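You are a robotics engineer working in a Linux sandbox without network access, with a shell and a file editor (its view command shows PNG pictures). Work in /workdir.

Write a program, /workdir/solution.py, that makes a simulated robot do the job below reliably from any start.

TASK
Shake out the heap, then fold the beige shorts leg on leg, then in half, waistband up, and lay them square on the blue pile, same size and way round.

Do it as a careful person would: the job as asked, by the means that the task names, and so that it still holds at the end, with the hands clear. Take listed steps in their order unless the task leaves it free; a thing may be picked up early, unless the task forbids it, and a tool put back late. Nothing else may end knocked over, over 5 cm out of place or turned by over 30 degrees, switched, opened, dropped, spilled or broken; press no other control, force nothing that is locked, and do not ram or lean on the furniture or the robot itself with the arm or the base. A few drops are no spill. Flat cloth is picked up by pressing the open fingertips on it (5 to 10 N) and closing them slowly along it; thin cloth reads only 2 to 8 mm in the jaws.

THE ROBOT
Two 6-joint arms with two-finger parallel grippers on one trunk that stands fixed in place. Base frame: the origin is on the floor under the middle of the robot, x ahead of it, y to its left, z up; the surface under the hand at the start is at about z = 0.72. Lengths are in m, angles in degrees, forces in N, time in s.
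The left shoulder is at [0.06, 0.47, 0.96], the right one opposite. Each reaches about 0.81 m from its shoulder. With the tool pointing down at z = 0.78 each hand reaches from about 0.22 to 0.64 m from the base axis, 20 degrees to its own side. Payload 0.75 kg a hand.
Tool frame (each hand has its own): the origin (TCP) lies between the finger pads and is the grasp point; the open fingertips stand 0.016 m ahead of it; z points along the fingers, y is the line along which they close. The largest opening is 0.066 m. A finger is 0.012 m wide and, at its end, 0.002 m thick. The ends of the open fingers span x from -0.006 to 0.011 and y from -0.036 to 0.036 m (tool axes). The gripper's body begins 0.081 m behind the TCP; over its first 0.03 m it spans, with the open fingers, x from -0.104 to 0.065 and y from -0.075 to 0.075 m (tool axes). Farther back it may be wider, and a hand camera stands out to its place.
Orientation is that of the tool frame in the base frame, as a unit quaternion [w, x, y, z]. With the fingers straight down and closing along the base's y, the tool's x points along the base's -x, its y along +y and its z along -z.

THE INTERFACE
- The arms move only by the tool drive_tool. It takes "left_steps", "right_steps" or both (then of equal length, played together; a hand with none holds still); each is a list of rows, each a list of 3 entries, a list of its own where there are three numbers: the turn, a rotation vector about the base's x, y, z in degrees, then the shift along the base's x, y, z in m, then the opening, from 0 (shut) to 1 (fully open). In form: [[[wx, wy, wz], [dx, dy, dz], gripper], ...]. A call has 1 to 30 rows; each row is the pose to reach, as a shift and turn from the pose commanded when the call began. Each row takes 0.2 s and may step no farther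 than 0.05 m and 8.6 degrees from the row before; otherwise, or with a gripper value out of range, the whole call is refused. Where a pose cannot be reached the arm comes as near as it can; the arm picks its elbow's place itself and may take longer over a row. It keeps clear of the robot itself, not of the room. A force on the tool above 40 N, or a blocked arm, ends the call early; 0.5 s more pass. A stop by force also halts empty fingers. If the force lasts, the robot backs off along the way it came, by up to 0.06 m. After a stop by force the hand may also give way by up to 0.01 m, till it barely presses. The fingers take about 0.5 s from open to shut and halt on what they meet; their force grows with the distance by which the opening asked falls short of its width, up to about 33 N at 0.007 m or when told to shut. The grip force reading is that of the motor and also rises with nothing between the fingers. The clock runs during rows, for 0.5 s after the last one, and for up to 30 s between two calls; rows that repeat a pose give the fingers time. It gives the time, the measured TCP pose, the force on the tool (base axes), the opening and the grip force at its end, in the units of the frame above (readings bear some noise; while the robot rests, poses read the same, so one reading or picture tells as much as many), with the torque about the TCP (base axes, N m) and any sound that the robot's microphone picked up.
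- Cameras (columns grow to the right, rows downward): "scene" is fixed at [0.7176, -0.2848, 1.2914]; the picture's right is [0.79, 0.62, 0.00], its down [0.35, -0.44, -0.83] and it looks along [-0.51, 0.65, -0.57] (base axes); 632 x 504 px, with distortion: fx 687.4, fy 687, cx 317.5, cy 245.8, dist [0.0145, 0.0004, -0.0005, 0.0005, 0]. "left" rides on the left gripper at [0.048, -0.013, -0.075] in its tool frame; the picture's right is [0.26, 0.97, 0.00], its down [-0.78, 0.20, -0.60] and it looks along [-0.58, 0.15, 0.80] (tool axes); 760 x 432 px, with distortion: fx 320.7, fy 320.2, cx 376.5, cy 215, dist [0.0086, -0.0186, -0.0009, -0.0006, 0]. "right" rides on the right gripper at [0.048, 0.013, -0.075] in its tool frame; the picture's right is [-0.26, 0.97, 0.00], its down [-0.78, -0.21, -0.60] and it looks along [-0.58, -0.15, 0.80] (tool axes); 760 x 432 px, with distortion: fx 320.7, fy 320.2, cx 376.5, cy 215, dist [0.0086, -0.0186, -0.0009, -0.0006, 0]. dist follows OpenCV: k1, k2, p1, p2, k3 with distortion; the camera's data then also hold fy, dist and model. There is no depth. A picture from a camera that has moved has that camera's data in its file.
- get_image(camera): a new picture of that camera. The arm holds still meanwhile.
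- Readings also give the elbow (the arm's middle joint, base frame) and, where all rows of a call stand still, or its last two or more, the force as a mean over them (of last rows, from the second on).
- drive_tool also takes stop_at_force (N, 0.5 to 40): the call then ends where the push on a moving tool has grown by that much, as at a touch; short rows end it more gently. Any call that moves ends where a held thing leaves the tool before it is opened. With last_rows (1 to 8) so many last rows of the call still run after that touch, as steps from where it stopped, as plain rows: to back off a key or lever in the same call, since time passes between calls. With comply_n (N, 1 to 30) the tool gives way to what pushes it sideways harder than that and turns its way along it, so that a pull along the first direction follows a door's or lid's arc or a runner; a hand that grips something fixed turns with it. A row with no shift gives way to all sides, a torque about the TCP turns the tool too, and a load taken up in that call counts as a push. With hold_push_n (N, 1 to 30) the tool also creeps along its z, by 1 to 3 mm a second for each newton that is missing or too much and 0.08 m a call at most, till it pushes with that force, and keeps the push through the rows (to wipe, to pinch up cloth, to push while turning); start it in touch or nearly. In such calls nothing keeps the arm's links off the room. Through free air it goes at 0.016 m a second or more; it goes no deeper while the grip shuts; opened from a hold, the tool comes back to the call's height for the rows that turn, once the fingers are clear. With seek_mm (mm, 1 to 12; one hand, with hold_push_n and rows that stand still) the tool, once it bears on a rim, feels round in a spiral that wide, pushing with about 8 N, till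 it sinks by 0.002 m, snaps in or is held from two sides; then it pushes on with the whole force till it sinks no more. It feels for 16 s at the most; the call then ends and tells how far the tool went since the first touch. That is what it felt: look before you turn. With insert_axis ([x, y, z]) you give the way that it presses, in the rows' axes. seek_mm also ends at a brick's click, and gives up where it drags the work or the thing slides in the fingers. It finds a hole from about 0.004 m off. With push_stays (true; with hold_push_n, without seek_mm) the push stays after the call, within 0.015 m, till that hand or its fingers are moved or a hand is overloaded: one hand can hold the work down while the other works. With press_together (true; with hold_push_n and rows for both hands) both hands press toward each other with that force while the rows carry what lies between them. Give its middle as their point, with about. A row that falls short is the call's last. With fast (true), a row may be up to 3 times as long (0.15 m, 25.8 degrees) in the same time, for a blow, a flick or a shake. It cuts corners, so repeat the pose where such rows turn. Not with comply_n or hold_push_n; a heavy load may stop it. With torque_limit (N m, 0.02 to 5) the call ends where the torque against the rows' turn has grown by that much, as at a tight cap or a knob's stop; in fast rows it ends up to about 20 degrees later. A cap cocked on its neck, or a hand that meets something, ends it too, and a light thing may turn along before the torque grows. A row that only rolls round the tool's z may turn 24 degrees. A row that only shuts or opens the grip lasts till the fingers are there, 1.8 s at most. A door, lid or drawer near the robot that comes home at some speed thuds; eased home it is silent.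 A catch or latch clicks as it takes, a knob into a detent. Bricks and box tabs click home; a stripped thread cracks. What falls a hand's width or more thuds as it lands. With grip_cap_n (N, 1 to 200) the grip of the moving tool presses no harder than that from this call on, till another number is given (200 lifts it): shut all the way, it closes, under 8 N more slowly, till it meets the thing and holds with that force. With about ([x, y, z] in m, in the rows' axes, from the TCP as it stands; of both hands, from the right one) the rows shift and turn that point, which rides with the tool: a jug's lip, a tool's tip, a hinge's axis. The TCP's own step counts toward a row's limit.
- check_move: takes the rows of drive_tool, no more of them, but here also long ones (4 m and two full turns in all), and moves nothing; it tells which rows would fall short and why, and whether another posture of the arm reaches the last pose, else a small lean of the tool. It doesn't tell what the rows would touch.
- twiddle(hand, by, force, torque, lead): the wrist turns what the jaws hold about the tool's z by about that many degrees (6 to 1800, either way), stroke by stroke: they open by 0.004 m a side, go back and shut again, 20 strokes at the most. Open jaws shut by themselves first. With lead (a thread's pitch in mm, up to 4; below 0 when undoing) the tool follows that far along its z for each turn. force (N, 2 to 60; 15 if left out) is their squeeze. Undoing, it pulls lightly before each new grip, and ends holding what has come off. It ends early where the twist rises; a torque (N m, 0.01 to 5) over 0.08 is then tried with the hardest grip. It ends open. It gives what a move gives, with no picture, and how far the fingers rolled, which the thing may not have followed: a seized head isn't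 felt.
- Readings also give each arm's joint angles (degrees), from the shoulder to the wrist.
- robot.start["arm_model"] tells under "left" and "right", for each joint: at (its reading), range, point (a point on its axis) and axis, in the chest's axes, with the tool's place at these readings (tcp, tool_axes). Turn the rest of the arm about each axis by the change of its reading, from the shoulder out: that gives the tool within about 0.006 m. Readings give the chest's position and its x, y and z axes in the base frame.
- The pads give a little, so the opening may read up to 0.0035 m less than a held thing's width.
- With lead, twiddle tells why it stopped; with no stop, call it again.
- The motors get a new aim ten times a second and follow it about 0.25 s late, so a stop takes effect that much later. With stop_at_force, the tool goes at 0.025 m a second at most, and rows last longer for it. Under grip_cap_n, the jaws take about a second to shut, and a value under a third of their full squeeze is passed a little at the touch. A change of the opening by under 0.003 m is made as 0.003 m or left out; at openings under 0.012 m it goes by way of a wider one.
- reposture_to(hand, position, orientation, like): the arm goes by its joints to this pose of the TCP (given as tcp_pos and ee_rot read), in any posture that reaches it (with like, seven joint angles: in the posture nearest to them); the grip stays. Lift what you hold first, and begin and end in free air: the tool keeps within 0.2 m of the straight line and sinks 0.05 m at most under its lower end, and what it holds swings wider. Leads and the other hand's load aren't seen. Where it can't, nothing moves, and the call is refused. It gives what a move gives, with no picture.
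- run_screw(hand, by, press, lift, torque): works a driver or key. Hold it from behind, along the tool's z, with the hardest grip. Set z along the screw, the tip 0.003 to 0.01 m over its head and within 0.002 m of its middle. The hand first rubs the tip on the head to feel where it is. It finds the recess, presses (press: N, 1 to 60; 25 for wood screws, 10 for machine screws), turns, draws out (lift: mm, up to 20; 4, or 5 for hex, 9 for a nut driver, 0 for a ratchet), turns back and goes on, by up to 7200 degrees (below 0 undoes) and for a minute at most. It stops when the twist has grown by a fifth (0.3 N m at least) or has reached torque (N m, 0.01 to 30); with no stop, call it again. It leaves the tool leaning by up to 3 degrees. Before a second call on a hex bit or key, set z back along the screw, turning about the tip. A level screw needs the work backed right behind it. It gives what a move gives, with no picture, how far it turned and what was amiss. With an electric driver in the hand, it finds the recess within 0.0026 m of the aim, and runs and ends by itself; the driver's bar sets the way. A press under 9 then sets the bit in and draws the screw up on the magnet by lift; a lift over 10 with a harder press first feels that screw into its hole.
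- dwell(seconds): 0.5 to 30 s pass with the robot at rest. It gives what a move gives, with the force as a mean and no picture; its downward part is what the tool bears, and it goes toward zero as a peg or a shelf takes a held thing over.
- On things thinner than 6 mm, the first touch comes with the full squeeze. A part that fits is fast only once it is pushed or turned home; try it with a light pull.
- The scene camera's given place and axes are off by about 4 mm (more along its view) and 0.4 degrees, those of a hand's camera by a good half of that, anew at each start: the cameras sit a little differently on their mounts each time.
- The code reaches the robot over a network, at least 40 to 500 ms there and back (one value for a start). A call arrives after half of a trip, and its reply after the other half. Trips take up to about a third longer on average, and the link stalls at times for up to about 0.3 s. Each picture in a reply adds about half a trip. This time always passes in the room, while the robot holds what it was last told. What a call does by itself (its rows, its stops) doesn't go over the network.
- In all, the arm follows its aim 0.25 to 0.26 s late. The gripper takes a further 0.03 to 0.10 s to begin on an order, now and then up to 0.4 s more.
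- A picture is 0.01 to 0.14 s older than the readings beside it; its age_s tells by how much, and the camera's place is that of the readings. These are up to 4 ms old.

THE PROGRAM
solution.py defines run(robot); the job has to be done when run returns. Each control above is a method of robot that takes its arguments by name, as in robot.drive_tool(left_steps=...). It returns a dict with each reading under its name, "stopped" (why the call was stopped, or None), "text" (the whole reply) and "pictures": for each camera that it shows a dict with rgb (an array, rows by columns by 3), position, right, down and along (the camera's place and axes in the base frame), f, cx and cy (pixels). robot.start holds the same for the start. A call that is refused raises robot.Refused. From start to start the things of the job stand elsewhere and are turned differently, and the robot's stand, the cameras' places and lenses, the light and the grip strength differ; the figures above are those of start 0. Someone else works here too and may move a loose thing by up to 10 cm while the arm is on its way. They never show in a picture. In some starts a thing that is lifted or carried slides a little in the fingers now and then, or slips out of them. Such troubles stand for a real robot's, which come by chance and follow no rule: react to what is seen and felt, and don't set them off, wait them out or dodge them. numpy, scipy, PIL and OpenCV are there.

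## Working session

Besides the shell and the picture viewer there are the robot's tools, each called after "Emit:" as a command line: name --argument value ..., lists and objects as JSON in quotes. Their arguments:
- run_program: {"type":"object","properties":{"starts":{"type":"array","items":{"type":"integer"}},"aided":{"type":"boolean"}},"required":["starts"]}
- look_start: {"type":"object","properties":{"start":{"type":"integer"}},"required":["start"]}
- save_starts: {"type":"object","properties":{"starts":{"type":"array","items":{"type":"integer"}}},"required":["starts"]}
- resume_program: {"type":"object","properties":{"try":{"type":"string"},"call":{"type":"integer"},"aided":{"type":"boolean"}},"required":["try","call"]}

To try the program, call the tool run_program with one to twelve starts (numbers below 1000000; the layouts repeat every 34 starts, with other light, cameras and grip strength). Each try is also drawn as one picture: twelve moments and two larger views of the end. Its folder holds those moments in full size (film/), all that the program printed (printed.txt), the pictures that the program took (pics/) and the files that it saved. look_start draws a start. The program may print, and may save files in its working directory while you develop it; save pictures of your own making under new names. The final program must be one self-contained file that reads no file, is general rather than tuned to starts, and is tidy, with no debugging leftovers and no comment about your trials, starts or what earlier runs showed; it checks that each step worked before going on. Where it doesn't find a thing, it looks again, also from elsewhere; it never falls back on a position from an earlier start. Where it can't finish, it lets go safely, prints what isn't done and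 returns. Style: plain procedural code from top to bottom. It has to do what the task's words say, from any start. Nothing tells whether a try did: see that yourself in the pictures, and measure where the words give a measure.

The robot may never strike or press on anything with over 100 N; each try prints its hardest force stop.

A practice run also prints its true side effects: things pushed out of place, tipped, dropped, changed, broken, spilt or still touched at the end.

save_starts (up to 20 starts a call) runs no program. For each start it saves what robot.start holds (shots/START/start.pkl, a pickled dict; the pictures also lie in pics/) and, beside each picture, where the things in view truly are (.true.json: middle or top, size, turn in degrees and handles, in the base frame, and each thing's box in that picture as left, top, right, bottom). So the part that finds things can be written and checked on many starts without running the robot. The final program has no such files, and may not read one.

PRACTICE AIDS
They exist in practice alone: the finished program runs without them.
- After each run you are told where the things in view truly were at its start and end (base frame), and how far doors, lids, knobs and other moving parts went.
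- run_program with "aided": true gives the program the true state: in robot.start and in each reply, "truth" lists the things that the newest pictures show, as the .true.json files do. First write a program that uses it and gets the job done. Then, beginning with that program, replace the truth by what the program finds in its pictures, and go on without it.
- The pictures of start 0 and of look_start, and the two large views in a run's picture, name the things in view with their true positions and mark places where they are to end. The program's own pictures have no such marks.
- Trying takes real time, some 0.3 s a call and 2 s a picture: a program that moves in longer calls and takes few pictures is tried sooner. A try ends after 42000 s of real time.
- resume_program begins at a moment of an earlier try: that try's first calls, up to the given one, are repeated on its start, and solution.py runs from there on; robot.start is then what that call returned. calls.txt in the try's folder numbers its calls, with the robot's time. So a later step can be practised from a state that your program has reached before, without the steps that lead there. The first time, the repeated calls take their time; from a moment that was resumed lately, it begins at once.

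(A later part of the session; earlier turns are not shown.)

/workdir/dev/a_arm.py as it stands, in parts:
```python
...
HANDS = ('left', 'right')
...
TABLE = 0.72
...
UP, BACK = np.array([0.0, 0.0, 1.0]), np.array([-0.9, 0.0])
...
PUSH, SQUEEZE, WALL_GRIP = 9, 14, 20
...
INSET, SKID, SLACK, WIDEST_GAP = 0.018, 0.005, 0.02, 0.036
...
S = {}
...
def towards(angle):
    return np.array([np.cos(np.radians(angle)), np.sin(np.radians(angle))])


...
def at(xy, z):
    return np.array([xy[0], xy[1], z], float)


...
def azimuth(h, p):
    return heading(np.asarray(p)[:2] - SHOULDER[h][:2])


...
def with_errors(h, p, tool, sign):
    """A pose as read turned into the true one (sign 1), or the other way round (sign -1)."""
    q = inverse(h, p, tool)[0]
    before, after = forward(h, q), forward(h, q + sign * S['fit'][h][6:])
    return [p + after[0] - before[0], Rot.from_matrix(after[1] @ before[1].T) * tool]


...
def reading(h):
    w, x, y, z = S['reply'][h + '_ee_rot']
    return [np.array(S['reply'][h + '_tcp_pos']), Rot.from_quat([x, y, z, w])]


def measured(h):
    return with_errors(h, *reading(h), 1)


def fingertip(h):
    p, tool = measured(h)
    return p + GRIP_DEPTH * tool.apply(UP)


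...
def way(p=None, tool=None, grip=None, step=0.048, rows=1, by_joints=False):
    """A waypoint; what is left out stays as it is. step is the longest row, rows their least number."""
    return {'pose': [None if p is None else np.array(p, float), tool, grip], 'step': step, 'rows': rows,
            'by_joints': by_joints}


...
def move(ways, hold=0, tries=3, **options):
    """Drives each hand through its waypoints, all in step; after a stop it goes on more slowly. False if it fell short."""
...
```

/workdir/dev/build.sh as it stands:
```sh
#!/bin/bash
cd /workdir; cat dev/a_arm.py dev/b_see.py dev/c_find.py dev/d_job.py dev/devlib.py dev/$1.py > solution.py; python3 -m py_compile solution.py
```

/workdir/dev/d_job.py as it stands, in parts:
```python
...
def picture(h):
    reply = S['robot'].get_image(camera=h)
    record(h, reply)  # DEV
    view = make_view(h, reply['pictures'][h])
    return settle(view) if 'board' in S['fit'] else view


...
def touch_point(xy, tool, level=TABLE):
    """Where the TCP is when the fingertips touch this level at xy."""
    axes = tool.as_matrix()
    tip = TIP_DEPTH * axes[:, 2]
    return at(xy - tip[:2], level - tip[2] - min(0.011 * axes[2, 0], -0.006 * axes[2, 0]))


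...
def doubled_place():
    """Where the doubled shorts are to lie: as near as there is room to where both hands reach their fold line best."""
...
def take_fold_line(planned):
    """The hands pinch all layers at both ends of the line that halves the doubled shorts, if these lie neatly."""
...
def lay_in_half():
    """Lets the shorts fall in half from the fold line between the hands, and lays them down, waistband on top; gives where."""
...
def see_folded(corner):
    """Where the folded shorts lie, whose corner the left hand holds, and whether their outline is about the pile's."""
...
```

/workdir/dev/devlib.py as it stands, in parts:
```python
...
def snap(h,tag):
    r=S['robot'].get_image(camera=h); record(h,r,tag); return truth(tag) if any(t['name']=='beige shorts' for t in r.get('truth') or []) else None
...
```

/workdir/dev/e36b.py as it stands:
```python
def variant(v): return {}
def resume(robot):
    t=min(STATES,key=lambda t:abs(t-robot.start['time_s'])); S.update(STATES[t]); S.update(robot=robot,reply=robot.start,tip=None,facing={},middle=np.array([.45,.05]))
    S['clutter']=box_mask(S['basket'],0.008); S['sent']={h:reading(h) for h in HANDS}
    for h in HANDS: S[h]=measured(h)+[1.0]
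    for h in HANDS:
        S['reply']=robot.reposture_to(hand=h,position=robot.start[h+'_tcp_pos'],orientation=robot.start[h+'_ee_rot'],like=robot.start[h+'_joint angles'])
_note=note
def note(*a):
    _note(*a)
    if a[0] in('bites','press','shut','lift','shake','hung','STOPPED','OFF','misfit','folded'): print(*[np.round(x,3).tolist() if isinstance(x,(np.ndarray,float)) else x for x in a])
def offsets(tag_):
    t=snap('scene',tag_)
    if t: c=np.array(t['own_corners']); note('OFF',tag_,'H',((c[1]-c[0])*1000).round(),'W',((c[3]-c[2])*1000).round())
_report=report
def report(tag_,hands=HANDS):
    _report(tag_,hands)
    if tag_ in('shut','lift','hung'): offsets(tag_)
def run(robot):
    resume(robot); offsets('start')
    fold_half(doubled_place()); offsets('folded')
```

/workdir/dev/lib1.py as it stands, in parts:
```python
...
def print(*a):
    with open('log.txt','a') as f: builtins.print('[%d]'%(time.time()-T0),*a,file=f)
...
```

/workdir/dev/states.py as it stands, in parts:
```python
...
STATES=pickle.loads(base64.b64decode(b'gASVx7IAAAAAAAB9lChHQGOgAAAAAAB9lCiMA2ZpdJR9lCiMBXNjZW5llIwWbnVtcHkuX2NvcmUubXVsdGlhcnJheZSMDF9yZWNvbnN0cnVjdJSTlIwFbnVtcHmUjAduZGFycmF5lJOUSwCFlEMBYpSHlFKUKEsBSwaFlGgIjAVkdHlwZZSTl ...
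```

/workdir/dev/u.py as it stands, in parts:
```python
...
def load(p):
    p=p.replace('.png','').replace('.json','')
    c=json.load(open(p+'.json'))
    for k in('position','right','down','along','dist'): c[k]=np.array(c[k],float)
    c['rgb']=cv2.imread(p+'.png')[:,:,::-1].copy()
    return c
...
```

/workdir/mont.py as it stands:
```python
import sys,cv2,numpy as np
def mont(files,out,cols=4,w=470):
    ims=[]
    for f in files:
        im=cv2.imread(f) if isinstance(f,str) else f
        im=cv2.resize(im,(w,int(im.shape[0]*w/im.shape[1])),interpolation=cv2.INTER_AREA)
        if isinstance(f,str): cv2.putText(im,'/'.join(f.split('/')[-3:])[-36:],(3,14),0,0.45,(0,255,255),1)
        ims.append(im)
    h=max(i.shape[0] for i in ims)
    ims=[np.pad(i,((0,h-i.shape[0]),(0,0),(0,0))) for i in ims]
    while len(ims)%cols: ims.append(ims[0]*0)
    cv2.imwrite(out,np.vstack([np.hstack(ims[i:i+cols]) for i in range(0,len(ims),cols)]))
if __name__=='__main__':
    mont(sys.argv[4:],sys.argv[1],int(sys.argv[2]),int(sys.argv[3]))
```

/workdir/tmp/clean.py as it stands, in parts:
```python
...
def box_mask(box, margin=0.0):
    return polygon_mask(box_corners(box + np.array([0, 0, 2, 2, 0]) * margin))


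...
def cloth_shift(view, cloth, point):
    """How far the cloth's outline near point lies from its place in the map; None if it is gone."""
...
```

```bash
cd /workdir/dev; for v in 017 019 021 023 025 026 027; do echo "== $v"; grep -n "_bite(" d_job_$v.py | grep -v "^.*def " | cut -c1-190; done; ls /workdir/*.md /workdir/dev/*.md /workdir/*.txt 2>/dev/null
```

```text
== 017
243:                if pinch({'right': edge_bite('right', corner['point'] + (INSET + corner['blunt']) * waist, outward,
281:    return {h: edge_bite(h, end - SIDE[h] * across * insets[h], outward, [heading(-SIDE[h] * across)], **limits)
320:    if not pinch({'left': edge_bite('left', left - INSET * across, -down, [heading(across)])}, cloth):
389:    if not pinch({'left': dev_bite(cloth, tip, corner)}, cloth):
== 019
262:        bites = [bite for bite in (corner_bite('left', corner) for corner in corners[:3]) if bite[2] is not None]
301:                if pinch({'right': corner_bite('right', corner, leans=range(24, 46, 4))}, cloth, opening=0.72):
343:        bites = {h: edge_bite(h, end - SIDE[h] * across * INSET, towards(heading(across) + 90), [heading(-SIDE[h] * across)])
360:        bites[h] = edge_bite(h, place, outward, [heading(across)], STACK_BITE, leeway=10, leans=leans)
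368:    if not pinch({'left': edge_bite('left', left - INSET * across, -down, [heading(across)])}, cloth):
480:    return edge_bite('left', edge_point(cloth, tip + 0.032 * along, outward), outward,
488:    bites = [(tow_bite(cloth, place, *grip), grip[1]) for grip in (TOW_GRIPS if on_pile else TOW_GRIPS[:1])]
== 021
280:        bites = [bite for bite in (corner_bite('left', corner, 180) for corner in corners[:3]) if bite[2] is not None]
320:                if pinch({'right': corner_bite('right', corner, 0, leans=range(24, 46, 4))}, cloth, opening=0.72):
365:        bites = {h: edge_bite(h, end - SIDE[h] * across * INSET, towards(heading(across) + 90), [heading(-SIDE[h] * across)])
459:    bite = ridge_bite('right', waist, -down, heading(down), OPEN_N, LEAST_N)
482:        bites = {h: ridge_bite(h, ends[h], -SIDE[h] * across, place[2] - 90, OPEN_B, LEAST_B * (h == 'right')) for h in HANDS}
485:            thin = {h: ridge_bite(h, ends[h] + 0.01 * SIDE[h] * across, -SIDE[h] * across, place[2] - 90, 1)
546:    return edge_bite('left', edge_point(cloth, tip + 0.032 * along, outward), outward,
584:        bite, side = min(((tow_bite(cloth, place, *grip), grip[1]) for grip in TOW_GRIPS),
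== 023
290:        bites = (corner_bite('left', corner, 180) for corner in corners[:3])
332:                if pinch({'right': corner_bite('right', corner, 0, best_lean=28)}, cloth, opening=0.72):
383:        bites = {h: edge_bite(h, end - SIDE[h] * across * INSET, -down, [heading(-SIDE[h] * across)])
473:    bite = ridge_bite('right', waist + 0.004 * towards(heading(down) + 90), -down, heading(down), 0.025)
490:        inner = ridge_bite('left', ends[0], -across, place[2] - 90, MARGIN + depth / 2, [off])
492:        outer = ridge_bite('right', ends[1], across, place[2] - 90, 0.034 + depth, left=left)
597:    return edge_bite('left', edge_point(cloth, tip + 0.032 * along, outward), outward,
637:        bite, side = min(((tow_bite(cloth, place, *grip), grip[1]) for grip in TOW_GRIPS),
== 025
345:        bites = (corner_bite('left', corner, 180) for corner in corners[:3])
387:                if pinch({'right': corner_bite('right', corner, 0, best_lean=28)}, cloth, opening=0.72):
437:        bites = {h: edge_bite(h, end - SIDE[h] * across * INSET, -down, [heading(-SIDE[h] * across)])
524:    bite = ridge_bite('right', waist + 0.004 * towards(heading(down) + 90), -down, heading(down), 0.025)
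541:        inner = ridge_bite('left', ends[0], -across, place[2] - 90, MARGIN + depth / 2, [off])
543:        outer = ridge_bite('right', ends[1], across, place[2] - 90, 0.034 + depth, left=left)
649:    return edge_bite('left', edge_point(cloth, tip + 0.032 * along, outward), outward,
689:        bite, side = min(((tow_bite(cloth, place, *grip), grip[1]) for grip in TOW_GRIPS),
== 026
369:        choices = ((h, corner, corner_bite(h, corner, facing, 0.016)) for corner in corners[:3]
424:                if pinch({'right': corner_bite('right', corner, 0, 0.018, best_lean=28)}, cloth, 0.72):
476:        bites = {h: edge_bite(h, end - SIDE[h] * across * INSET, -down, [heading(-SIDE[h] * across)])
569:    bites = [ridge_bite('right', waist + 0.004 * towards(heading(down) + 90), -down, heading(down), inset)
591:        inner = ridge_bite('left', ends[0], -across, place[2] - 90, MARGIN + depth / 2, [off])
593:        outer = ridge_bite('right', ends[1], across, place[2] - 90, 0.034 + depth, left=left)
753:            pinch({'left': edge_bite('left', corner, -towards(place[2]), [place[2] + 90, place[2] - 90])})
== 027
370:        choices = ((h, corner, corner_bite(h, corner, facing, 0.016)) for corner in corners[:3]
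423:                if pinch({'right': corner_bite('right', corner, 0, 0.018, best_lean=28)}, cloth, 0.72):
474:        bites = {h: edge_bite(h, end - SIDE[h] * across * INSET, -down, [heading(-SIDE[h] * across)]) for h, end in zip(HANDS, ends)}
573:    bite = ridge_bite('right', waist + 0.004 * towards(heading(down) + 90), -down, heading(down), 0.042)
593:    inners = [ridge_bite('left', ends[0], -across, yaw, MARGIN, [off]) for off in range(0, 57, 8)]
597:            outer = ridge_bite('right', ends[1], across, yaw, 0.046, offs, left)
721:            pinch({'left': edge_bite('left', corner, -towards(place[2]), [place[2] + 90, place[2] - 90])})
```

```bash
cd /workdir; ls runs/036_start412/pics | grep png | tr '\n' ' '; python3 - <<'E'
import glob,cv2,sys
from mont import mont
F=sorted(glob.glob('/workdir/runs/036_start412/pics/*scene.png'))
mont([cv2.imread(f) for f in F[-7:-1]],'/workdir/tmp/a.png',3,620)
E
```

```text
126_left.png 129_scene.png 131_left.png 132_right.png 134_left.png 135_right.png 140_scene.png 142_scene.png 150_scene.png 152_scene.png 155_scene.png 159_right.png 160_scene.png 
```

View /workdir/tmp/a.png

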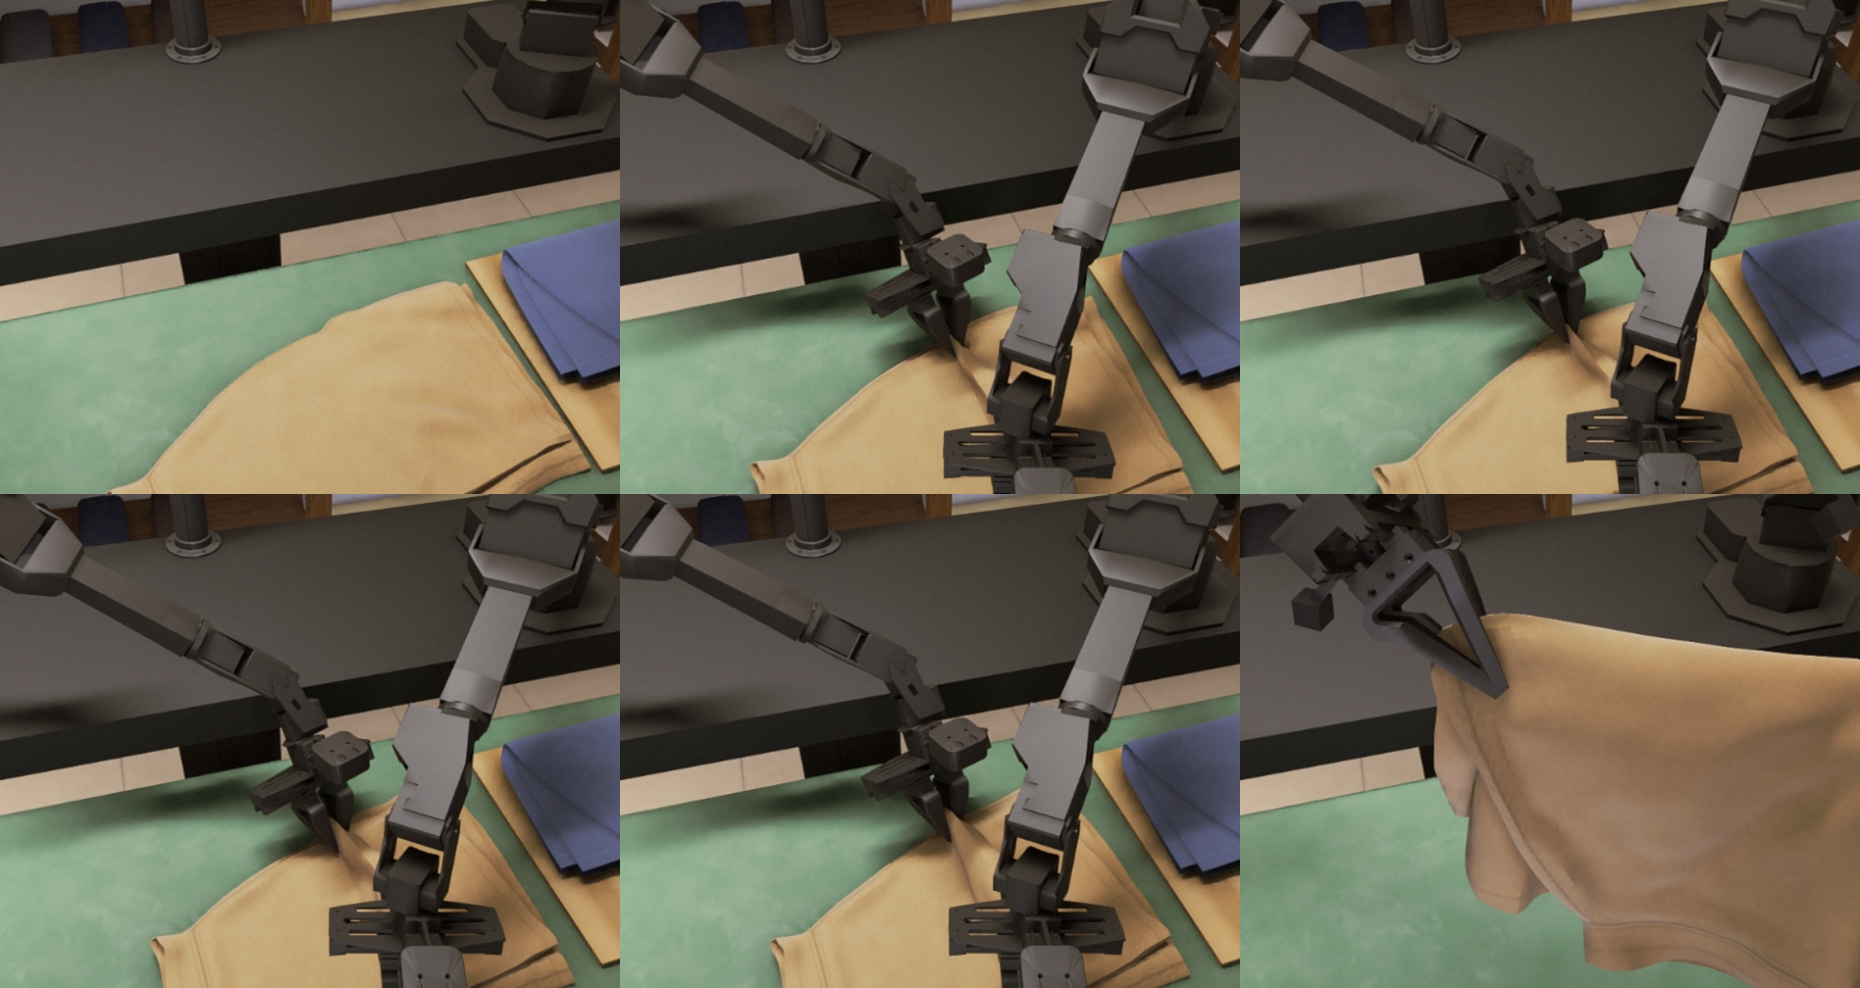

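```bash
cd /workdir/dev; cat > e37b.py <<'E'
exec(open('/dev/null').read())
_resume=resume
def run(robot):
    t=[t for t in STATES if STATES[t]['id']==ID][0]; S.update(STATES[t]); S.update(robot=robot,reply=robot.start,tip=None,facing={},middle=np.array([.45,.05]))
    S['clutter']=box_mask(S['basket'],0.008)
    for h in HANDS: S[h]=measured(h)+[0.0]; S[h][0]=S[h][0]+[0,0,.021]
    S['sent']={h:with_errors(h,*S[h][:2],-1) for h in HANDS}
    report('lift'); see_folded(lay_in_half()); offsets('folded')
E
sed -i 1d e37b.py; (cat states.py e36b.py; echo ID=412; cat e37b.py) > e37.py; ./build.sh e37
```

```text
(no output)
```

Emit:
resume_program --try "035_start412" --call 110 --aided true

```text
start 412: the program ran to its end; ended at 212 s after 9 calls; force stops 0; side effects: shorts is still touched; picture: runs/037_start412/film.png
truly, at the start (base frame, m): beige shorts middle [0.449, 0.031, 0.753], its own corners (two of the hem, then the upper outer ends) [[0.403, 0.041, 0.721], [0.412, -0.089, 0.721], [0.517, -0.087, 0.726], [0.542, 0.061, 0.722]], the middle of its top edge [0.469, -0.045, 0.721], 18% lying open; folded blue shorts middle [0.394, 0.459, 0.752], turned -86.0 degrees; folded blue shorts middle [0.4, 0.465, 0.736], turned -89.0 degrees; pile board middle [0.398, 0.464, 0.724], turned -87.0 degrees
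truly, at the end (base frame, m): beige shorts middle [0.484, 0.148, 0.735], its own corners (two of the hem, then the upper outer ends) [[0.46, -0.036, 0.722], [0.59, 0.124, 0.721], [0.614, 0.085, 0.732], [0.591, 0.04, 0.74]], the middle of its top edge [0.638, 0.219, 0.749], 30% lying open; pile board middle [0.398, 0.464, 0.724], turned -87.0 degrees; folded blue shorts middle [0.394, 0.459, 0.752], turned -86.0 degrees; folded blue shorts middle [0.4, 0.465, 0.736], turned -89.0 degrees
lift left [0.555, 0.08, 0.765] err [0, 0, -21] r [0.0, 0.0, 0.0] Fz -8.7 w 7.6 g 20.0
lift right [0.334, 0.068, 0.762] err [0, 0, -21] r [0.0, 0.0, 0.0] Fz -9.6 w 7.1 g 18.9
OFF lift H [13.0, 33.0, -3.0] W [-10.0, -1.0, 23.0]
shake left [0.594, 0.178, 1.17] err [6, -4, -8] r [-1.2, -1.8, 0.3] Fz -13.0 w 7.1 g 18.6
shake right [0.512, -0.034, 1.169] err [1, 10, -9] r [-2.3, -0.1, 0.8] Fz -10.8 w 6.2 g 15.7
hung left [0.594, 0.178, 1.17] err [6, -4, -8] r [-1.2, -1.8, 0.3] Fz -13.0 w 7.1 g 18.6
hung right [0.512, -0.034, 1.169] err [1, 10, -9] r [-2.3, -0.1, 0.8] Fz -10.8 w 6.2 g 15.7
OFF hung H [1.0, 189.0, -131.0] W [0.0, -57.0, 26.0]
folded [0.469, 0.114, -20.0] grip [-0.098, 0.106] [0.026000000536441803, 0.02800000086426735]
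OFF folded H [130.0, 160.0, -1.0] W [-23.0, -45.0, 8.0]
```

```bash
cd /workdir/dev; cat > e38b.py <<'E'
def run(robot):
    t=[t for t in STATES if STATES[t]['id']==ID][0]; S.update(STATES[t]); S.update(robot=robot,reply=robot.start,tip=None,facing={},middle=np.array([.45,.05]))
    S['clutter']=box_mask(S['basket'],0.008)
    for h in HANDS: S[h]=measured(h)+[0.0]; S[h][0]=S[h][0]+[0,0,.021]
    S['sent']={h:with_errors(h,*S[h][:2],-1) for h in HANDS}
    def see(k):
        offsets(k); print('   span %.0f'%(1000*np.linalg.norm(fingertip('left')-fingertip('right'))),[S['reply'][h+'_width'] for h in HANDS],[S['reply'][h+'_force'] for h in HANDS],'z',fingertip('right')[2].round(3))
    see('lift'); snap('right','lift')
    for k in range(3):
        move({h:[way(S[h][0]+0.07*UP)] for h in HANDS}); see('up%d'%k); snap('right','up')
    _cb=carry_between
    def cb(span,stations):
        for st in stations:
            _cb(span,[st]); see('carry')
        return True
    globals()['carry_between']=cb
    global shake
    _sh=shake
    def shake(*a):
        _sh(*a); see('shaken'); return False
    lay_in_half()
E
(cat states.py e36b.py; echo ID=412; cat e38b.py) > e38.py; ./build.sh e38
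```

```text
(no output)
```

Emit:
resume_program --try "035_start412" --call 110 --aided true

```text
start 412: the program ran to its end; ended at 209 s after 21 calls; force stops 0; side effects: shorts is still touched; picture: runs/038_start412/film.png
truly, at the start (base frame, m): beige shorts middle [0.449, 0.031, 0.753], its own corners (two of the hem, then the upper outer ends) [[0.403, 0.041, 0.721], [0.412, -0.089, 0.721], [0.517, -0.087, 0.726], [0.542, 0.061, 0.722]], the middle of its top edge [0.469, -0.045, 0.721], 18% lying open; folded blue shorts middle [0.394, 0.459, 0.752], turned -86.0 degrees; folded blue shorts middle [0.4, 0.465, 0.736], turned -89.0 degrees; pile board middle [0.398, 0.464, 0.724], turned -87.0 degrees
truly, at the end (base frame, m): beige shorts middle [0.578, 0.108, 1.053], its own corners (two of the hem, then the upper outer ends) [[0.501, -0.063, 1.017], [0.522, 0.125, 0.867], [0.594, 0.108, 0.902], [0.593, 0.027, 0.939]], the middle of its top edge [0.691, 0.163, 0.956], 11% lying open
OFF lift H [13.0, 33.0, -3.0] W [-10.0, -1.0, 23.0]
   span 219 [0.0076, 0.0071] [[17.8, -16.6, -8.7], [6.5, 16.4, -9.6]] z 0.752
OFF up0 H [26.0, 52.0, 3.0] W [-9.0, -2.0, 22.0]
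   span 218 [0.0074, 0.007] [[0.6, -1.5, -7.5], [1.0, 1.7, -7.3]] z 0.819
OFF up1 H [29.0, 68.0, 1.0] W [-9.0, -5.0, 20.0]
   span 220 [0.0074, 0.007] [[-1.4, 0.5, -7.2], [1.1, 2.4, -7.0]] z 0.888
STOPPED None row 2 (row 2: the arm is stretched; short by 0.018 m and 0.0 degrees) [2]
OFF up2 H [107.0, 56.0, -73.0] W [-16.0, -26.0, 10.0]
   span 222 [0.0074, 0.0068] [[-5.8, 4.2, -1.1], [1.4, 4.3, -6.1]] z 0.956
OFF carry H [70.0, 155.0, -90.0] W [-49.0, -33.0, 7.0]
   span 226 [0.0074, 0.0068] [[19.9, -15.3, -0.2], [11.1, 16.4, -1.2]] z 0.976
OFF carry H [123.0, 128.0, -176.0] W [-73.0, -80.0, 59.0]
   span 228 [0.0073, 0.0066] [[0.8, -1.8, -7.6], [-9.2, -11.9, -11.1]] z 1.189
OFF carry H [48.0, 193.0, -169.0] W [-28.0, -107.0, 59.0]
   span 229 [0.0072, 0.0064] [[19.2, -11.8, 6.0], [-12.1, -14.1, -12.4]] z 1.189
OFF carry H [-15.0, 195.0, -167.0] W [12.0, -105.0, 55.0]
   span 228 [0.007, 0.0062] [[1.2, -1.5, -7.1], [-9.0, -8.8, -7.7]] z 1.188
shake left [0.59, 0.18, 1.18] err [1, -3, 2] r [-1.1, -1.7, -0.0] Fz -14.8 w 7.0 g 19.0
shake right [0.509, -0.042, 1.195] err [-1, 4, 18] r [-3.1, -1.2, 1.1] Fz -12.7 w 6.2 g 16.2
OFF shaken H [13.0, 197.0, -150.0] W [0.0, -81.0, 38.0]
   span 228 [0.007, 0.0062] [[-18.9, 9.1, -14.8], [-14.6, -13.8, -12.7]] z 1.188
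```

```bash
cd /workdir; python3 - <<'E'
import glob,cv2,sys
from mont import mont
d=sorted(glob.glob('/workdir/runs/*_start412'))[-1]
F=sorted(glob.glob(d+'/pics/*scene.png')); G=sorted(glob.glob(d+'/pics/*right.png'))
mont([cv2.imread(f) for f in F[-9:-1]]+[cv2.resize(cv2.imread(f),(632,504)) for f in G[-4:]],'/workdir/tmp/a.png',4,480)
E
```

```text
(no output)
```

View /workdir/tmp/a.png

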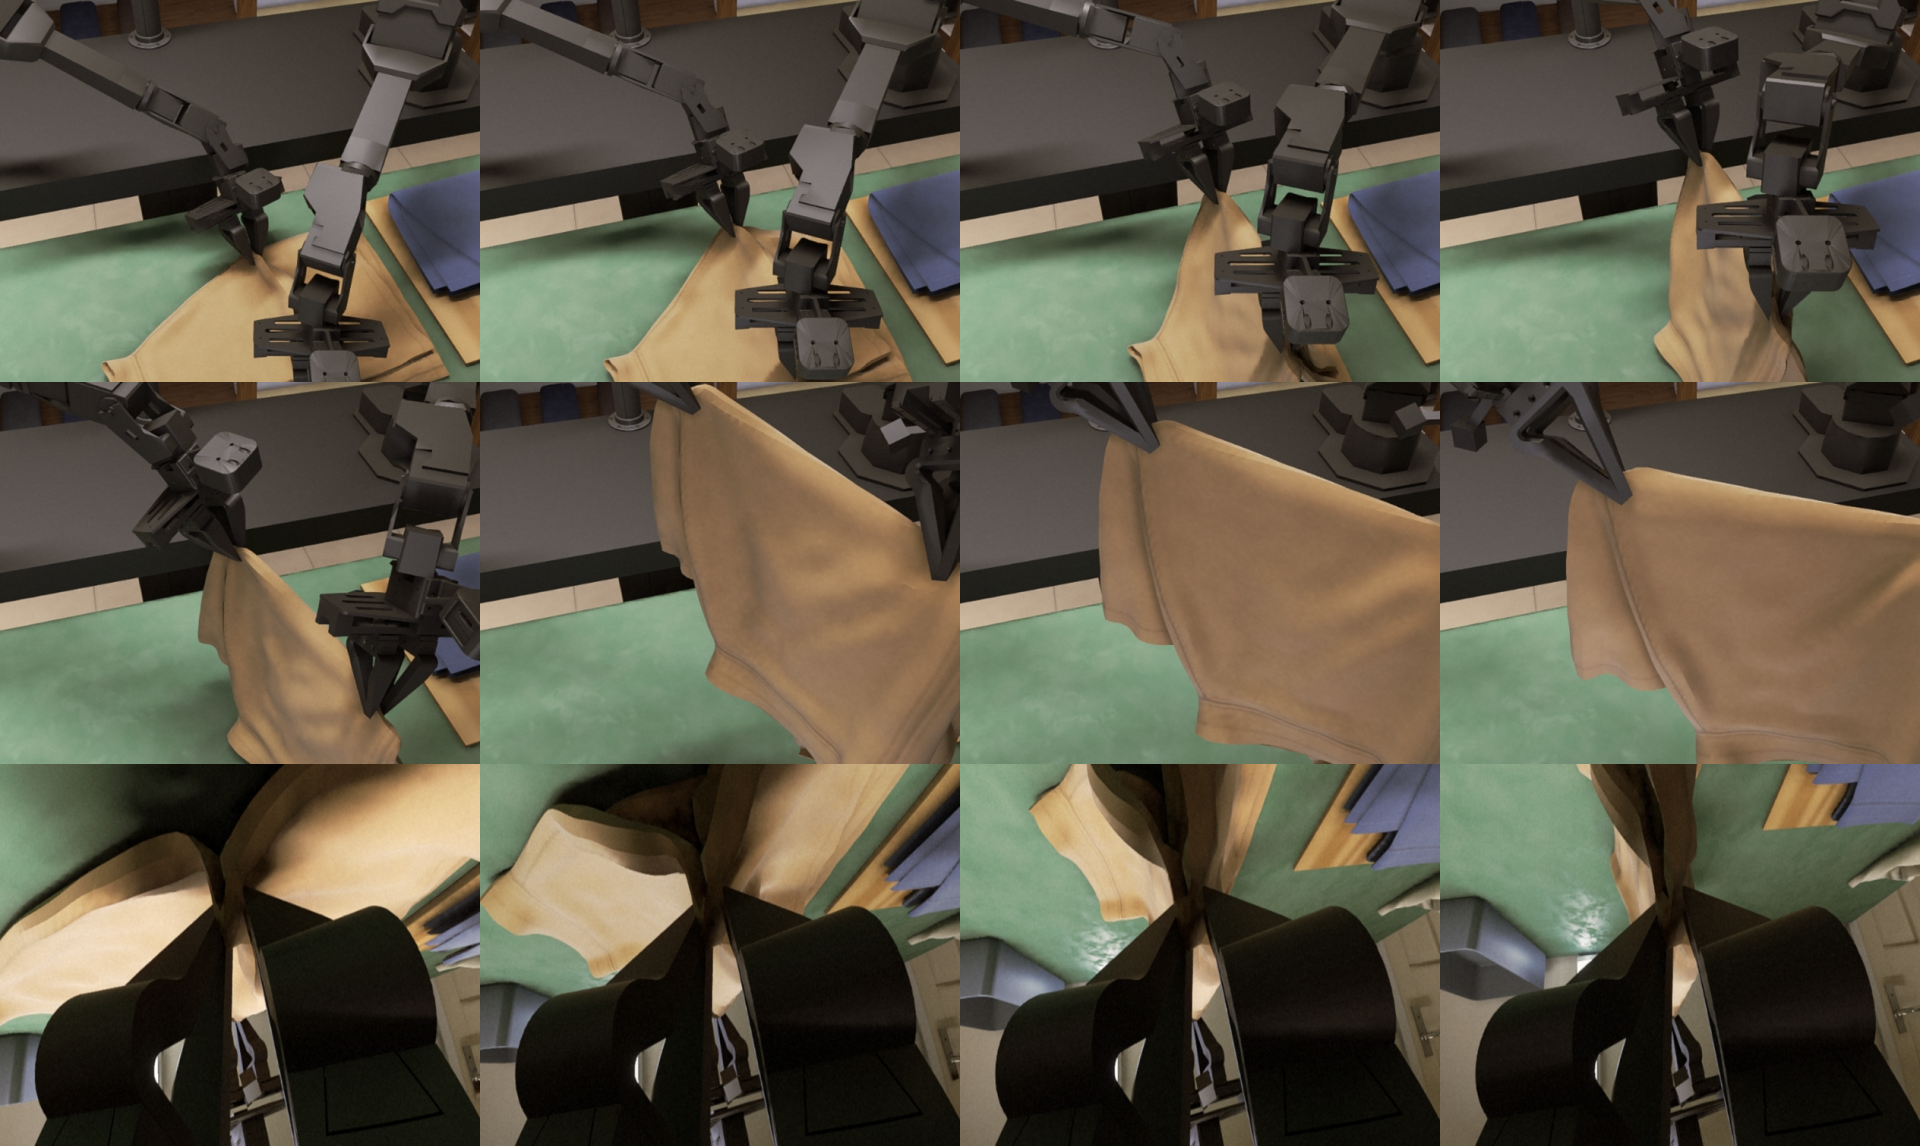

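```bash
cd /workdir/runs; for d in 036_start412 037_start412; do echo $d; grep "TRUTH" $d/log.txt | head -5 | cut -c1-150; done; python3 - <<'E'
import pickle,numpy as np
for d in('036_start412',):
    L=pickle.load(open(f'/workdir/runs/{d}/log.pkl','rb'))
    print(L[0]['reply'].keys())
E
```

```text
036_start412
[696|181.9]   TRUTH start [[0.284, 0.252, 0.731], [0.296, 0.271, 0.727], [0.474, -0.18, 0.729], [0.464, -0.188, 0.748]] neck [0.637, -0.15, 0.738] top
[795|202.0]   TRUTH shut [[0.305, 0.235, 0.734], [0.319, 0.267, 0.73], [0.453, -0.16, 0.729], [0.444, -0.16, 0.752]] neck [0.615, -0.149, 0.745] top 0
[815|204.3]   TRUTH lift [[0.296, 0.223, 0.732], [0.311, 0.257, 0.728], [0.458, -0.157, 0.729], [0.449, -0.157, 0.752]] neck [0.619, -0.137, 0.745] to
[899|216.6]   TRUTH shut [[0.305, 0.207, 0.746], [0.308, 0.248, 0.729], [0.441, -0.142, 0.729], [0.425, -0.139, 0.75]] neck [0.598, -0.135, 0.747] top
[915|218.3]   TRUTH lift [[0.296, 0.196, 0.738], [0.301, 0.234, 0.728], [0.441, -0.142, 0.729], [0.426, -0.14, 0.749]] neck [0.599, -0.135, 0.747] top
037_start412
[75|196.1]   TRUTH lift [[0.294, 0.227, 0.732], [0.307, 0.26, 0.729], [0.459, -0.158, 0.729], [0.449, -0.159, 0.752]] neck [0.621, -0.137, 0.743] top 
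[120|201.7]   TRUTH hung [[0.509, -0.049, 0.989], [0.51, 0.14, 0.858], [0.599, 0.1, 0.893], [0.599, 0.043, 0.919]] neck [0.699, 0.168, 0.949] top 1.17
[195|211.3]   TRUTH folded [[0.46, -0.036, 0.722], [0.59, 0.124, 0.721], [0.614, 0.085, 0.732], [0.591, 0.04, 0.74]] neck [0.638, 0.219, 0.749] top 0.
[199|211.3]   TRUTH folded [[0.46, -0.036, 0.722], [0.59, 0.124, 0.721], [0.614, 0.085, 0.732], [0.591, 0.04, 0.74]] neck [0.638, 0.219, 0.749] top 0.
dict_keys(['stopped', 'time_s', 'left_tcp_pos', 'left_ee_rot', 'left_force', 'left_torque', 'left_width', 'left_grasp_force', 'left_joint angles', 'left_elbow', 'right_tcp_pos', 'right_ee_rot', 'right_force', 'right_torque', 'right_width', 'right_grasp_force', 'right_joint angles', 'right_elbow', 'chest position', 'chest axes'])
```

```bash
cd /workdir/dev; cat > e39b.py <<'E'
P=dict(push=9,depth=0.005,rows=5,unload=0.006,upto=0.15,twice=0,above=0.012); P.update(VAR); PUSH=P['push']
def press(touch):
    for h in touch: S['sent'][h] = reading(h)
    push = {'hold': 7, 'tries': 1, 'hold_push_n': PUSH, 'insert_axis': [0, 0, -1]}
    if not move({h: [way(touch[h] + P['above'] * UP, rows=2)] for h in touch}, **push):
        move({h: [way(rows=3)] for h in touch}, **push)
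    report('press', touch)
    for h in touch:
        S[h][0] = at(S[h][0], measured(h)[0][2] - P['depth'])
        S['sent'][h] = with_errors(h, *S[h][:2], -1) if 'keep' not in P else with_errors(h, at(S[h][0],measured(h)[0][2]-.005),S[h][1], -1)
import inspect
def offsets(tag_):
    t=snap('scene',tag_)
    if t:
        c=np.array(t['own_corners']); c0=D.setdefault('c0',c); m=(c-c0)[:,1]*1000
        print('OFF',tag_,'H',((c[1]-c[0])*1000).round(),'W',((c[3]-c[2])*1000).round(),'gather H0,H1,W2,W3',m.round(),[round(S['reply'][h+'_width']*1000,1) for h in HANDS])
def note(*a):
    _note(*a)
    if a[0] in('press','shut','STOPPED') and a[1]!='left': print(*[np.round(x,3).tolist() if isinstance(x,(np.ndarray,float)) else x for x in a])
def pinch(bites, cloth=None, opening=1.0, trust=1.0, level=TABLE):
    touch = {h: touch_point(start - SKID * towards(azimuth(h, start)), tool, level) for h, (start, _, tool) in bites.items()}
    ways = {}
    for h, (_, _, tool) in bites.items():
        back = -tool.apply(UP) if cloth is not None and tool.apply([1, 0, 0])[2] < 0 else UP
        above = way(touch[h] + 0.09 * back + 0.08 * UP, tool, 1, 0.11, by_joints=True)
        ways[h] = [above if turn == h else way() for turn in bites] + [way(touch[h] + 0.09 * back)]
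    move(ways)
    for h in bites if cloth is not None else ():
        touch[h][:2] += trust * cloth_shift(picture(h), cloth, bites[h][0])
    move({h: [way(touch[h] + 0.055 * UP, grip=opening), way(touch[h] + 0.025 * UP)] for h in bites})
    gather(bites,touch)
    return True
def gather(bites,touch):
    press(touch)
    meet = {h: S[h][0] + at(end - start, 0) for h, (start, end, _) in bites.items()}
    if P.get('deeper'):
        meet={h:meet[h]-P['deeper']*UP for h in meet}; move({h:[way(S[h][0]-P['deeper']*UP,rows=2)] for h in bites},hold=1); report('press',bites)
    move({h: [way(meet[h], grip=P['upto'], rows=P['rows']), way(meet[h] + P['unload'] * UP, grip=0)] for h in bites}, hold=1, grip_cap_n=200)
    report('shut', bites)
    up={h:meet[h]+P.get('deeper',0)*UP for h in meet}
    move({h: [way(up[h] + 0.012 * UP, grip=0), way(rows=2), way(up[h] + 0.05 * UP, rows=2)] for h in bites}, grip_cap_n=SQUEEZE)
    report('lift', bites)
def pinch_layers(bites,cloth,widths): return pinch(bites,cloth)
def report(tag_,hands=HANDS):
    _report(tag_,hands)
    if tag_ in('lift','hung'): offsets(tag_)
def run(robot):
    resume(robot); offsets('start')
    if take_fold_line(doubled_place()):
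        if P.get('full'): see_folded(lay_in_half()); offsets('folded')
        else: move({h:[way(S[h][0]+0.12*UP)] for h in HANDS}); offsets('up'); snap('right','up')
E
cat > var.sh <<'E'
#!/bin/bash
cd /workdir/dev; (cat states.py e36b.py; echo "VAR=dict($1)"; cat e39b.py) > e39.py; ./build.sh e39
E
chmod +x var.sh; ./var.sh "deeper=0.010"
```

```text
(no output)
```

Emit:
resume_program --try "035_start412" --call 100 --aided true

```text
start 412: the program ran to its end; ended at 201 s after 18 calls; force stops 0; side effects: shorts is still touched; picture: runs/039_start412/film.png
truly, at the start (base frame, m): beige shorts middle [0.449, 0.031, 0.753], its own corners (two of the hem, then the upper outer ends) [[0.403, 0.041, 0.721], [0.412, -0.089, 0.721], [0.517, -0.087, 0.726], [0.542, 0.061, 0.722]], the middle of its top edge [0.469, -0.045, 0.721], 18% lying open; folded blue shorts middle [0.394, 0.459, 0.752], turned -86.0 degrees; folded blue shorts middle [0.4, 0.465, 0.736], turned -89.0 degrees; pile board middle [0.398, 0.464, 0.724], turned -87.0 degrees
truly, at the end (base frame, m): beige shorts middle [0.471, 0.064, 0.78], its own corners (two of the hem, then the upper outer ends) [[0.296, 0.147, 0.73], [0.315, 0.172, 0.721], [0.452, -0.076, 0.729], [0.442, -0.077, 0.751]], the middle of its top edge [0.615, -0.068, 0.743], 27% lying open; folded blue shorts middle [0.394, 0.459, 0.752], turned -86.0 degrees; pile board middle [0.398, 0.464, 0.724], turned -87.0 degrees; folded blue shorts middle [0.4, 0.465, 0.736], turned -89.0 degrees
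OFF start H [12. 19. -4.] W [-10.  -8.  19.] gather H0,H1,W2,W3 [0. 0. 0. 0.] [65.8, 65.8]
press right [0.332, 0.077, 0.74] err [3, 6, -12] r [-0.8, -1.4, -0.1] Fz 13.1 w 65.8 g 0.2
press right [0.335, 0.081, 0.739] err [6, 10, 15] r [-1.2, -2.3, -0.6] Fz 17.5 w 65.8 g 0.2
shut right [0.341, 0.081, 0.739] err [10, 9, 8] r [-1.4, -2.0, 0.7] Fz 8.9 w 4.8 g 33.2
OFF lift H [16. 27. -4.] W [-10.   0.  23.] gather H0,H1,W2,W3 [-23. -15.  22.  30.] [5.4, 6.4]
OFF up H [19. 25. -9.] W [-10.  -1.  22.] gather H0,H1,W2,W3 [-105.  -99.  104.  111.] [5.4, 6.4]
```

```bash
/workdir/dev/var.sh "rows=12"
```

```text
(no output)
```

Emit:
resume_program --try "035_start412" --call 100 --aided true

```text
start 412: the program ran to its end; ended at 210 s after 17 calls; force stops 0; side effects: shorts is still touched; picture: runs/040_start412/film.png
truly, at the start (base frame, m): beige shorts middle [0.449, 0.031, 0.753], its own corners (two of the hem, then the upper outer ends) [[0.403, 0.041, 0.721], [0.412, -0.089, 0.721], [0.517, -0.087, 0.726], [0.542, 0.061, 0.722]], the middle of its top edge [0.469, -0.045, 0.721], 18% lying open; folded blue shorts middle [0.394, 0.459, 0.752], turned -86.0 degrees; folded blue shorts middle [0.4, 0.465, 0.736], turned -89.0 degrees; pile board middle [0.398, 0.464, 0.724], turned -87.0 degrees
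truly, at the end (base frame, m): beige shorts middle [0.467, 0.063, 0.779], its own corners (two of the hem, then the upper outer ends) [[0.299, 0.145, 0.729], [0.313, 0.175, 0.722], [0.441, -0.078, 0.729], [0.431, -0.078, 0.751]], the middle of its top edge [0.601, -0.078, 0.745], 28% lying open; folded blue shorts middle [0.394, 0.459, 0.752], turned -86.0 degrees; pile board middle [0.398, 0.464, 0.724], turned -87.0 degrees; folded blue shorts middle [0.4, 0.465, 0.736], turned -89.0 degrees
OFF start H [12. 19. -4.] W [-10.  -8.  19.] gather H0,H1,W2,W3 [0. 0. 0. 0.] [65.8, 65.8]
press right [0.332, 0.075, 0.74] err [3, 5, -12] r [-0.5, -1.2, -0.3] Fz 14.1 w 65.8 g 0.3
shut right [0.339, 0.076, 0.74] err [8, 5, -1] r [-0.6, -1.2, 0.1] Fz 2.0 w 8.6 g 8.5
OFF lift H [14. 37. -5.] W [-9.  1. 23.] gather H0,H1,W2,W3 [-31. -13.  24.  33.] [6.2, 4.6]
OFF up H [14. 30. -7.] W [-10.   0.  22.] gather H0,H1,W2,W3 [-107.  -96.  102.  110.] [6.2, 4.4]
```

```bash
/workdir/dev/var.sh "deeper=0.018,full=1"
```

```text
(no output)
```

Emit:
resume_program --try "035_start412" --call 100 --aided true

```text
start 412: the program ran to its end; ended at 217 s after 24 calls; force stops 0; side effects: shorts is still touched; picture: runs/041_start412/film.png
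truly, at the start (base frame, m): beige shorts middle [0.449, 0.031, 0.753], its own corners (two of the hem, then the upper outer ends) [[0.403, 0.041, 0.721], [0.412, -0.089, 0.721], [0.517, -0.087, 0.726], [0.542, 0.061, 0.722]], the middle of its top edge [0.469, -0.045, 0.721], 18% lying open; folded blue shorts middle [0.394, 0.459, 0.752], turned -86.0 degrees; folded blue shorts middle [0.4, 0.465, 0.736], turned -89.0 degrees; pile board middle [0.398, 0.464, 0.724], turned -87.0 degrees
truly, at the end (base frame, m): beige shorts middle [0.459, 0.125, 0.732], its own corners (two of the hem, then the upper outer ends) [[0.431, -0.047, 0.722], [0.484, -0.042, 0.733], [0.607, 0.059, 0.729], [0.588, 0.037, 0.746]], the middle of its top edge [0.637, 0.207, 0.752], 31% lying open; pile board middle [0.398, 0.464, 0.724], turned -87.0 degrees; folded blue shorts middle [0.394, 0.459, 0.752], turned -86.0 degrees; folded blue shorts middle [0.4, 0.465, 0.736], turned -89.0 degrees
OFF start H [12. 19. -4.] W [-10.  -8.  19.] gather H0,H1,W2,W3 [0. 0. 0. 0.] [65.8, 65.8]
press right [0.333, 0.075, 0.74] err [4, 5, -12] r [-0.3, -1.1, -0.2] Fz 14.1 w 65.6 g 0.1
press right [0.337, 0.082, 0.739] err [8, 12, 22] r [-1.1, -2.6, -0.7] Fz 22.6 w 65.8 g 0.1
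STOPPED stopped in row 4 (left hand): the held thing left the tool; the commanded pose is now the measured one  [5, 6]
shut right [0.344, 0.077, 0.739] err [13, 6, 17] r [-1.1, -2.0, 1.0] Fz 4.0 w 7.0 g 19.9
OFF lift H [17. 34. -1.] W [-9.  0. 23.] gather H0,H1,W2,W3 [-35. -20.  26.  34.] [6.2, 5.0]
OFF hung H [ 50.   0. -38.] W [ 18. -30.  24.] gather H0,H1,W2,W3 [-300. -319.  251.  229.] [6.2, 4.7]
OFF folded H [53.  5. 11.] W [-19. -22.  17.] gather H0,H1,W2,W3 [-299. -313.  239.  225.] [6.1, 66.0]
```

```bash
/workdir/dev/var.sh "deeper=0.010,full=1"
```

```text
(no output)
```

Emit:
resume_program --try "035_start410" --call 91 --aided true

```text
start 410: the program ran to its end; ended at 191 s after 23 calls; force stops 0; side effects: shorts is still touched; picture: runs/042_start410/film.png
truly, at the start (base frame, m): beige shorts middle [0.461, -0.061, 0.753], its own corners (two of the hem, then the upper outer ends) [[0.507, -0.071, 0.721], [0.498, 0.059, 0.721], [0.393, 0.057, 0.726], [0.368, -0.091, 0.722]], the middle of its top edge [0.441, 0.015, 0.721], 18% lying open
truly, at the end (base frame, m): beige shorts middle [0.472, 0.083, 0.736], its own corners (two of the hem, then the upper outer ends) [[0.48, -0.06, 0.721], [0.569, 0.088, 0.721], [0.623, 0.025, 0.725], [0.581, -0.039, 0.746]], the middle of its top edge [0.637, 0.135, 0.749], 30% lying open; pile board middle [0.453, 0.39, 0.724], turned -109.0 degrees; folded blue shorts middle [0.447, 0.386, 0.752], turned -108.0 degrees; folded blue shorts middle [0.455, 0.39, 0.736], turned -111.0 degrees
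OFF start H [107.  20.  -3.] W [-22. -15.  22.] gather H0,H1,W2,W3 [0. 0. 0. 0.] [65.9, 65.7]
press right [0.355, 0.013, 0.743] err [3, 6, -8] r [-0.6, -1.2, -0.0] Fz 13.7 w 65.7 g 0.1
press right [0.357, 0.016, 0.743] err [5, 9, 15] r [-0.8, -2.1, -0.2] Fz 19.0 w 65.7 g 0.0
shut right [0.365, 0.016, 0.743] err [11, 8, 9] r [-0.6, -2.1, 0.2] Fz 6.3 w 6.0 g 10.5
OFF lift H [108.  38.  -4.] W [-38.  -6.  25.] gather H0,H1,W2,W3 [-24.  -6.  13.  22.] [7.8, 5.0]
OFF hung H [ 53. 162. -84.] W [  8. -93.  60.] gather H0,H1,W2,W3 [-277. -135.  259.  181.] [6.9, 5.0]
OFF folded H [ 89. 148.   0.] W [-43. -64.  21.] gather H0,H1,W2,W3 [-266. -138.  243.  194.] [6.3, 65.7]
```

Emit:
resume_program --try "035_start418" --call 98 --aided true

```text
start 418: the program ran to its end; ended at 250 s after 23 calls; force stops 0; side effects: shorts is still touched; picture: runs/043_start418/film.png
truly, at the start (base frame, m): beige shorts middle [0.461, 0.039, 0.753], its own corners (two of the hem, then the upper outer ends) [[0.507, 0.029, 0.721], [0.498, 0.159, 0.721], [0.393, 0.157, 0.726], [0.368, 0.009, 0.722]], the middle of its top edge [0.441, 0.115, 0.721], 18% lying open; work basket middle [0.59, -0.285, 0.765], turned -9.0 degrees; folded blue shorts middle [0.421, 0.46, 0.752], turned -89.0 degrees; pile board middle [0.425, 0.465, 0.724], turned -90.0 degrees; folded blue shorts middle [0.427, 0.466, 0.736], turned -92.0 degrees
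truly, at the end (base frame, m): beige shorts middle [0.483, 0.144, 0.737], its own corners (two of the hem, then the upper outer ends) [[0.435, -0.028, 0.722], [0.564, 0.121, 0.721], [0.623, 0.093, 0.735], [0.591, 0.052, 0.741]], the middle of its top edge [0.644, 0.211, 0.734], 28% lying open; pile board middle [0.425, 0.465, 0.724], turned -90.0 degrees; folded blue shorts middle [0.421, 0.46, 0.752], turned -89.0 degrees; folded blue shorts middle [0.427, 0.466, 0.736], turned -92.0 degrees
OFF start H [80. 20. -3.] W [-46. -21.  16.] gather H0,H1,W2,W3 [0. 0. 0. 0.] [65.5, 66.1]
press right [0.351, 0.074, 0.742] err [2, 6, -10] r [-0.6, -1.2, -0.6] Fz 13.0 w 66.1 g 0.0
press right [0.353, 0.078, 0.742] err [5, 10, 15] r [-0.9, -2.1, -1.0] Fz 19.7 w 66.1 g 0.0
shut right [0.36, 0.078, 0.742] err [10, 10, 9] r [-1.1, -2.1, 0.4] Fz 8.8 w 6.4 g 13.4
OFF lift H [62. 30.  5.] W [-53.  -8.  16.] gather H0,H1,W2,W3 [-16.  -6.  20.  33.] [7.3, 5.0]
OFF hung H [  3. 139. -94.] W [  9. -47.  38.] gather H0,H1,W2,W3 [-259. -140.  270.  244.] [7.0, 3.9]
OFF folded H [129. 149.  -1.] W [-32. -41.   6.] gather H0,H1,W2,W3 [-282. -153.  257.  237.] [7.0, 65.5]
```

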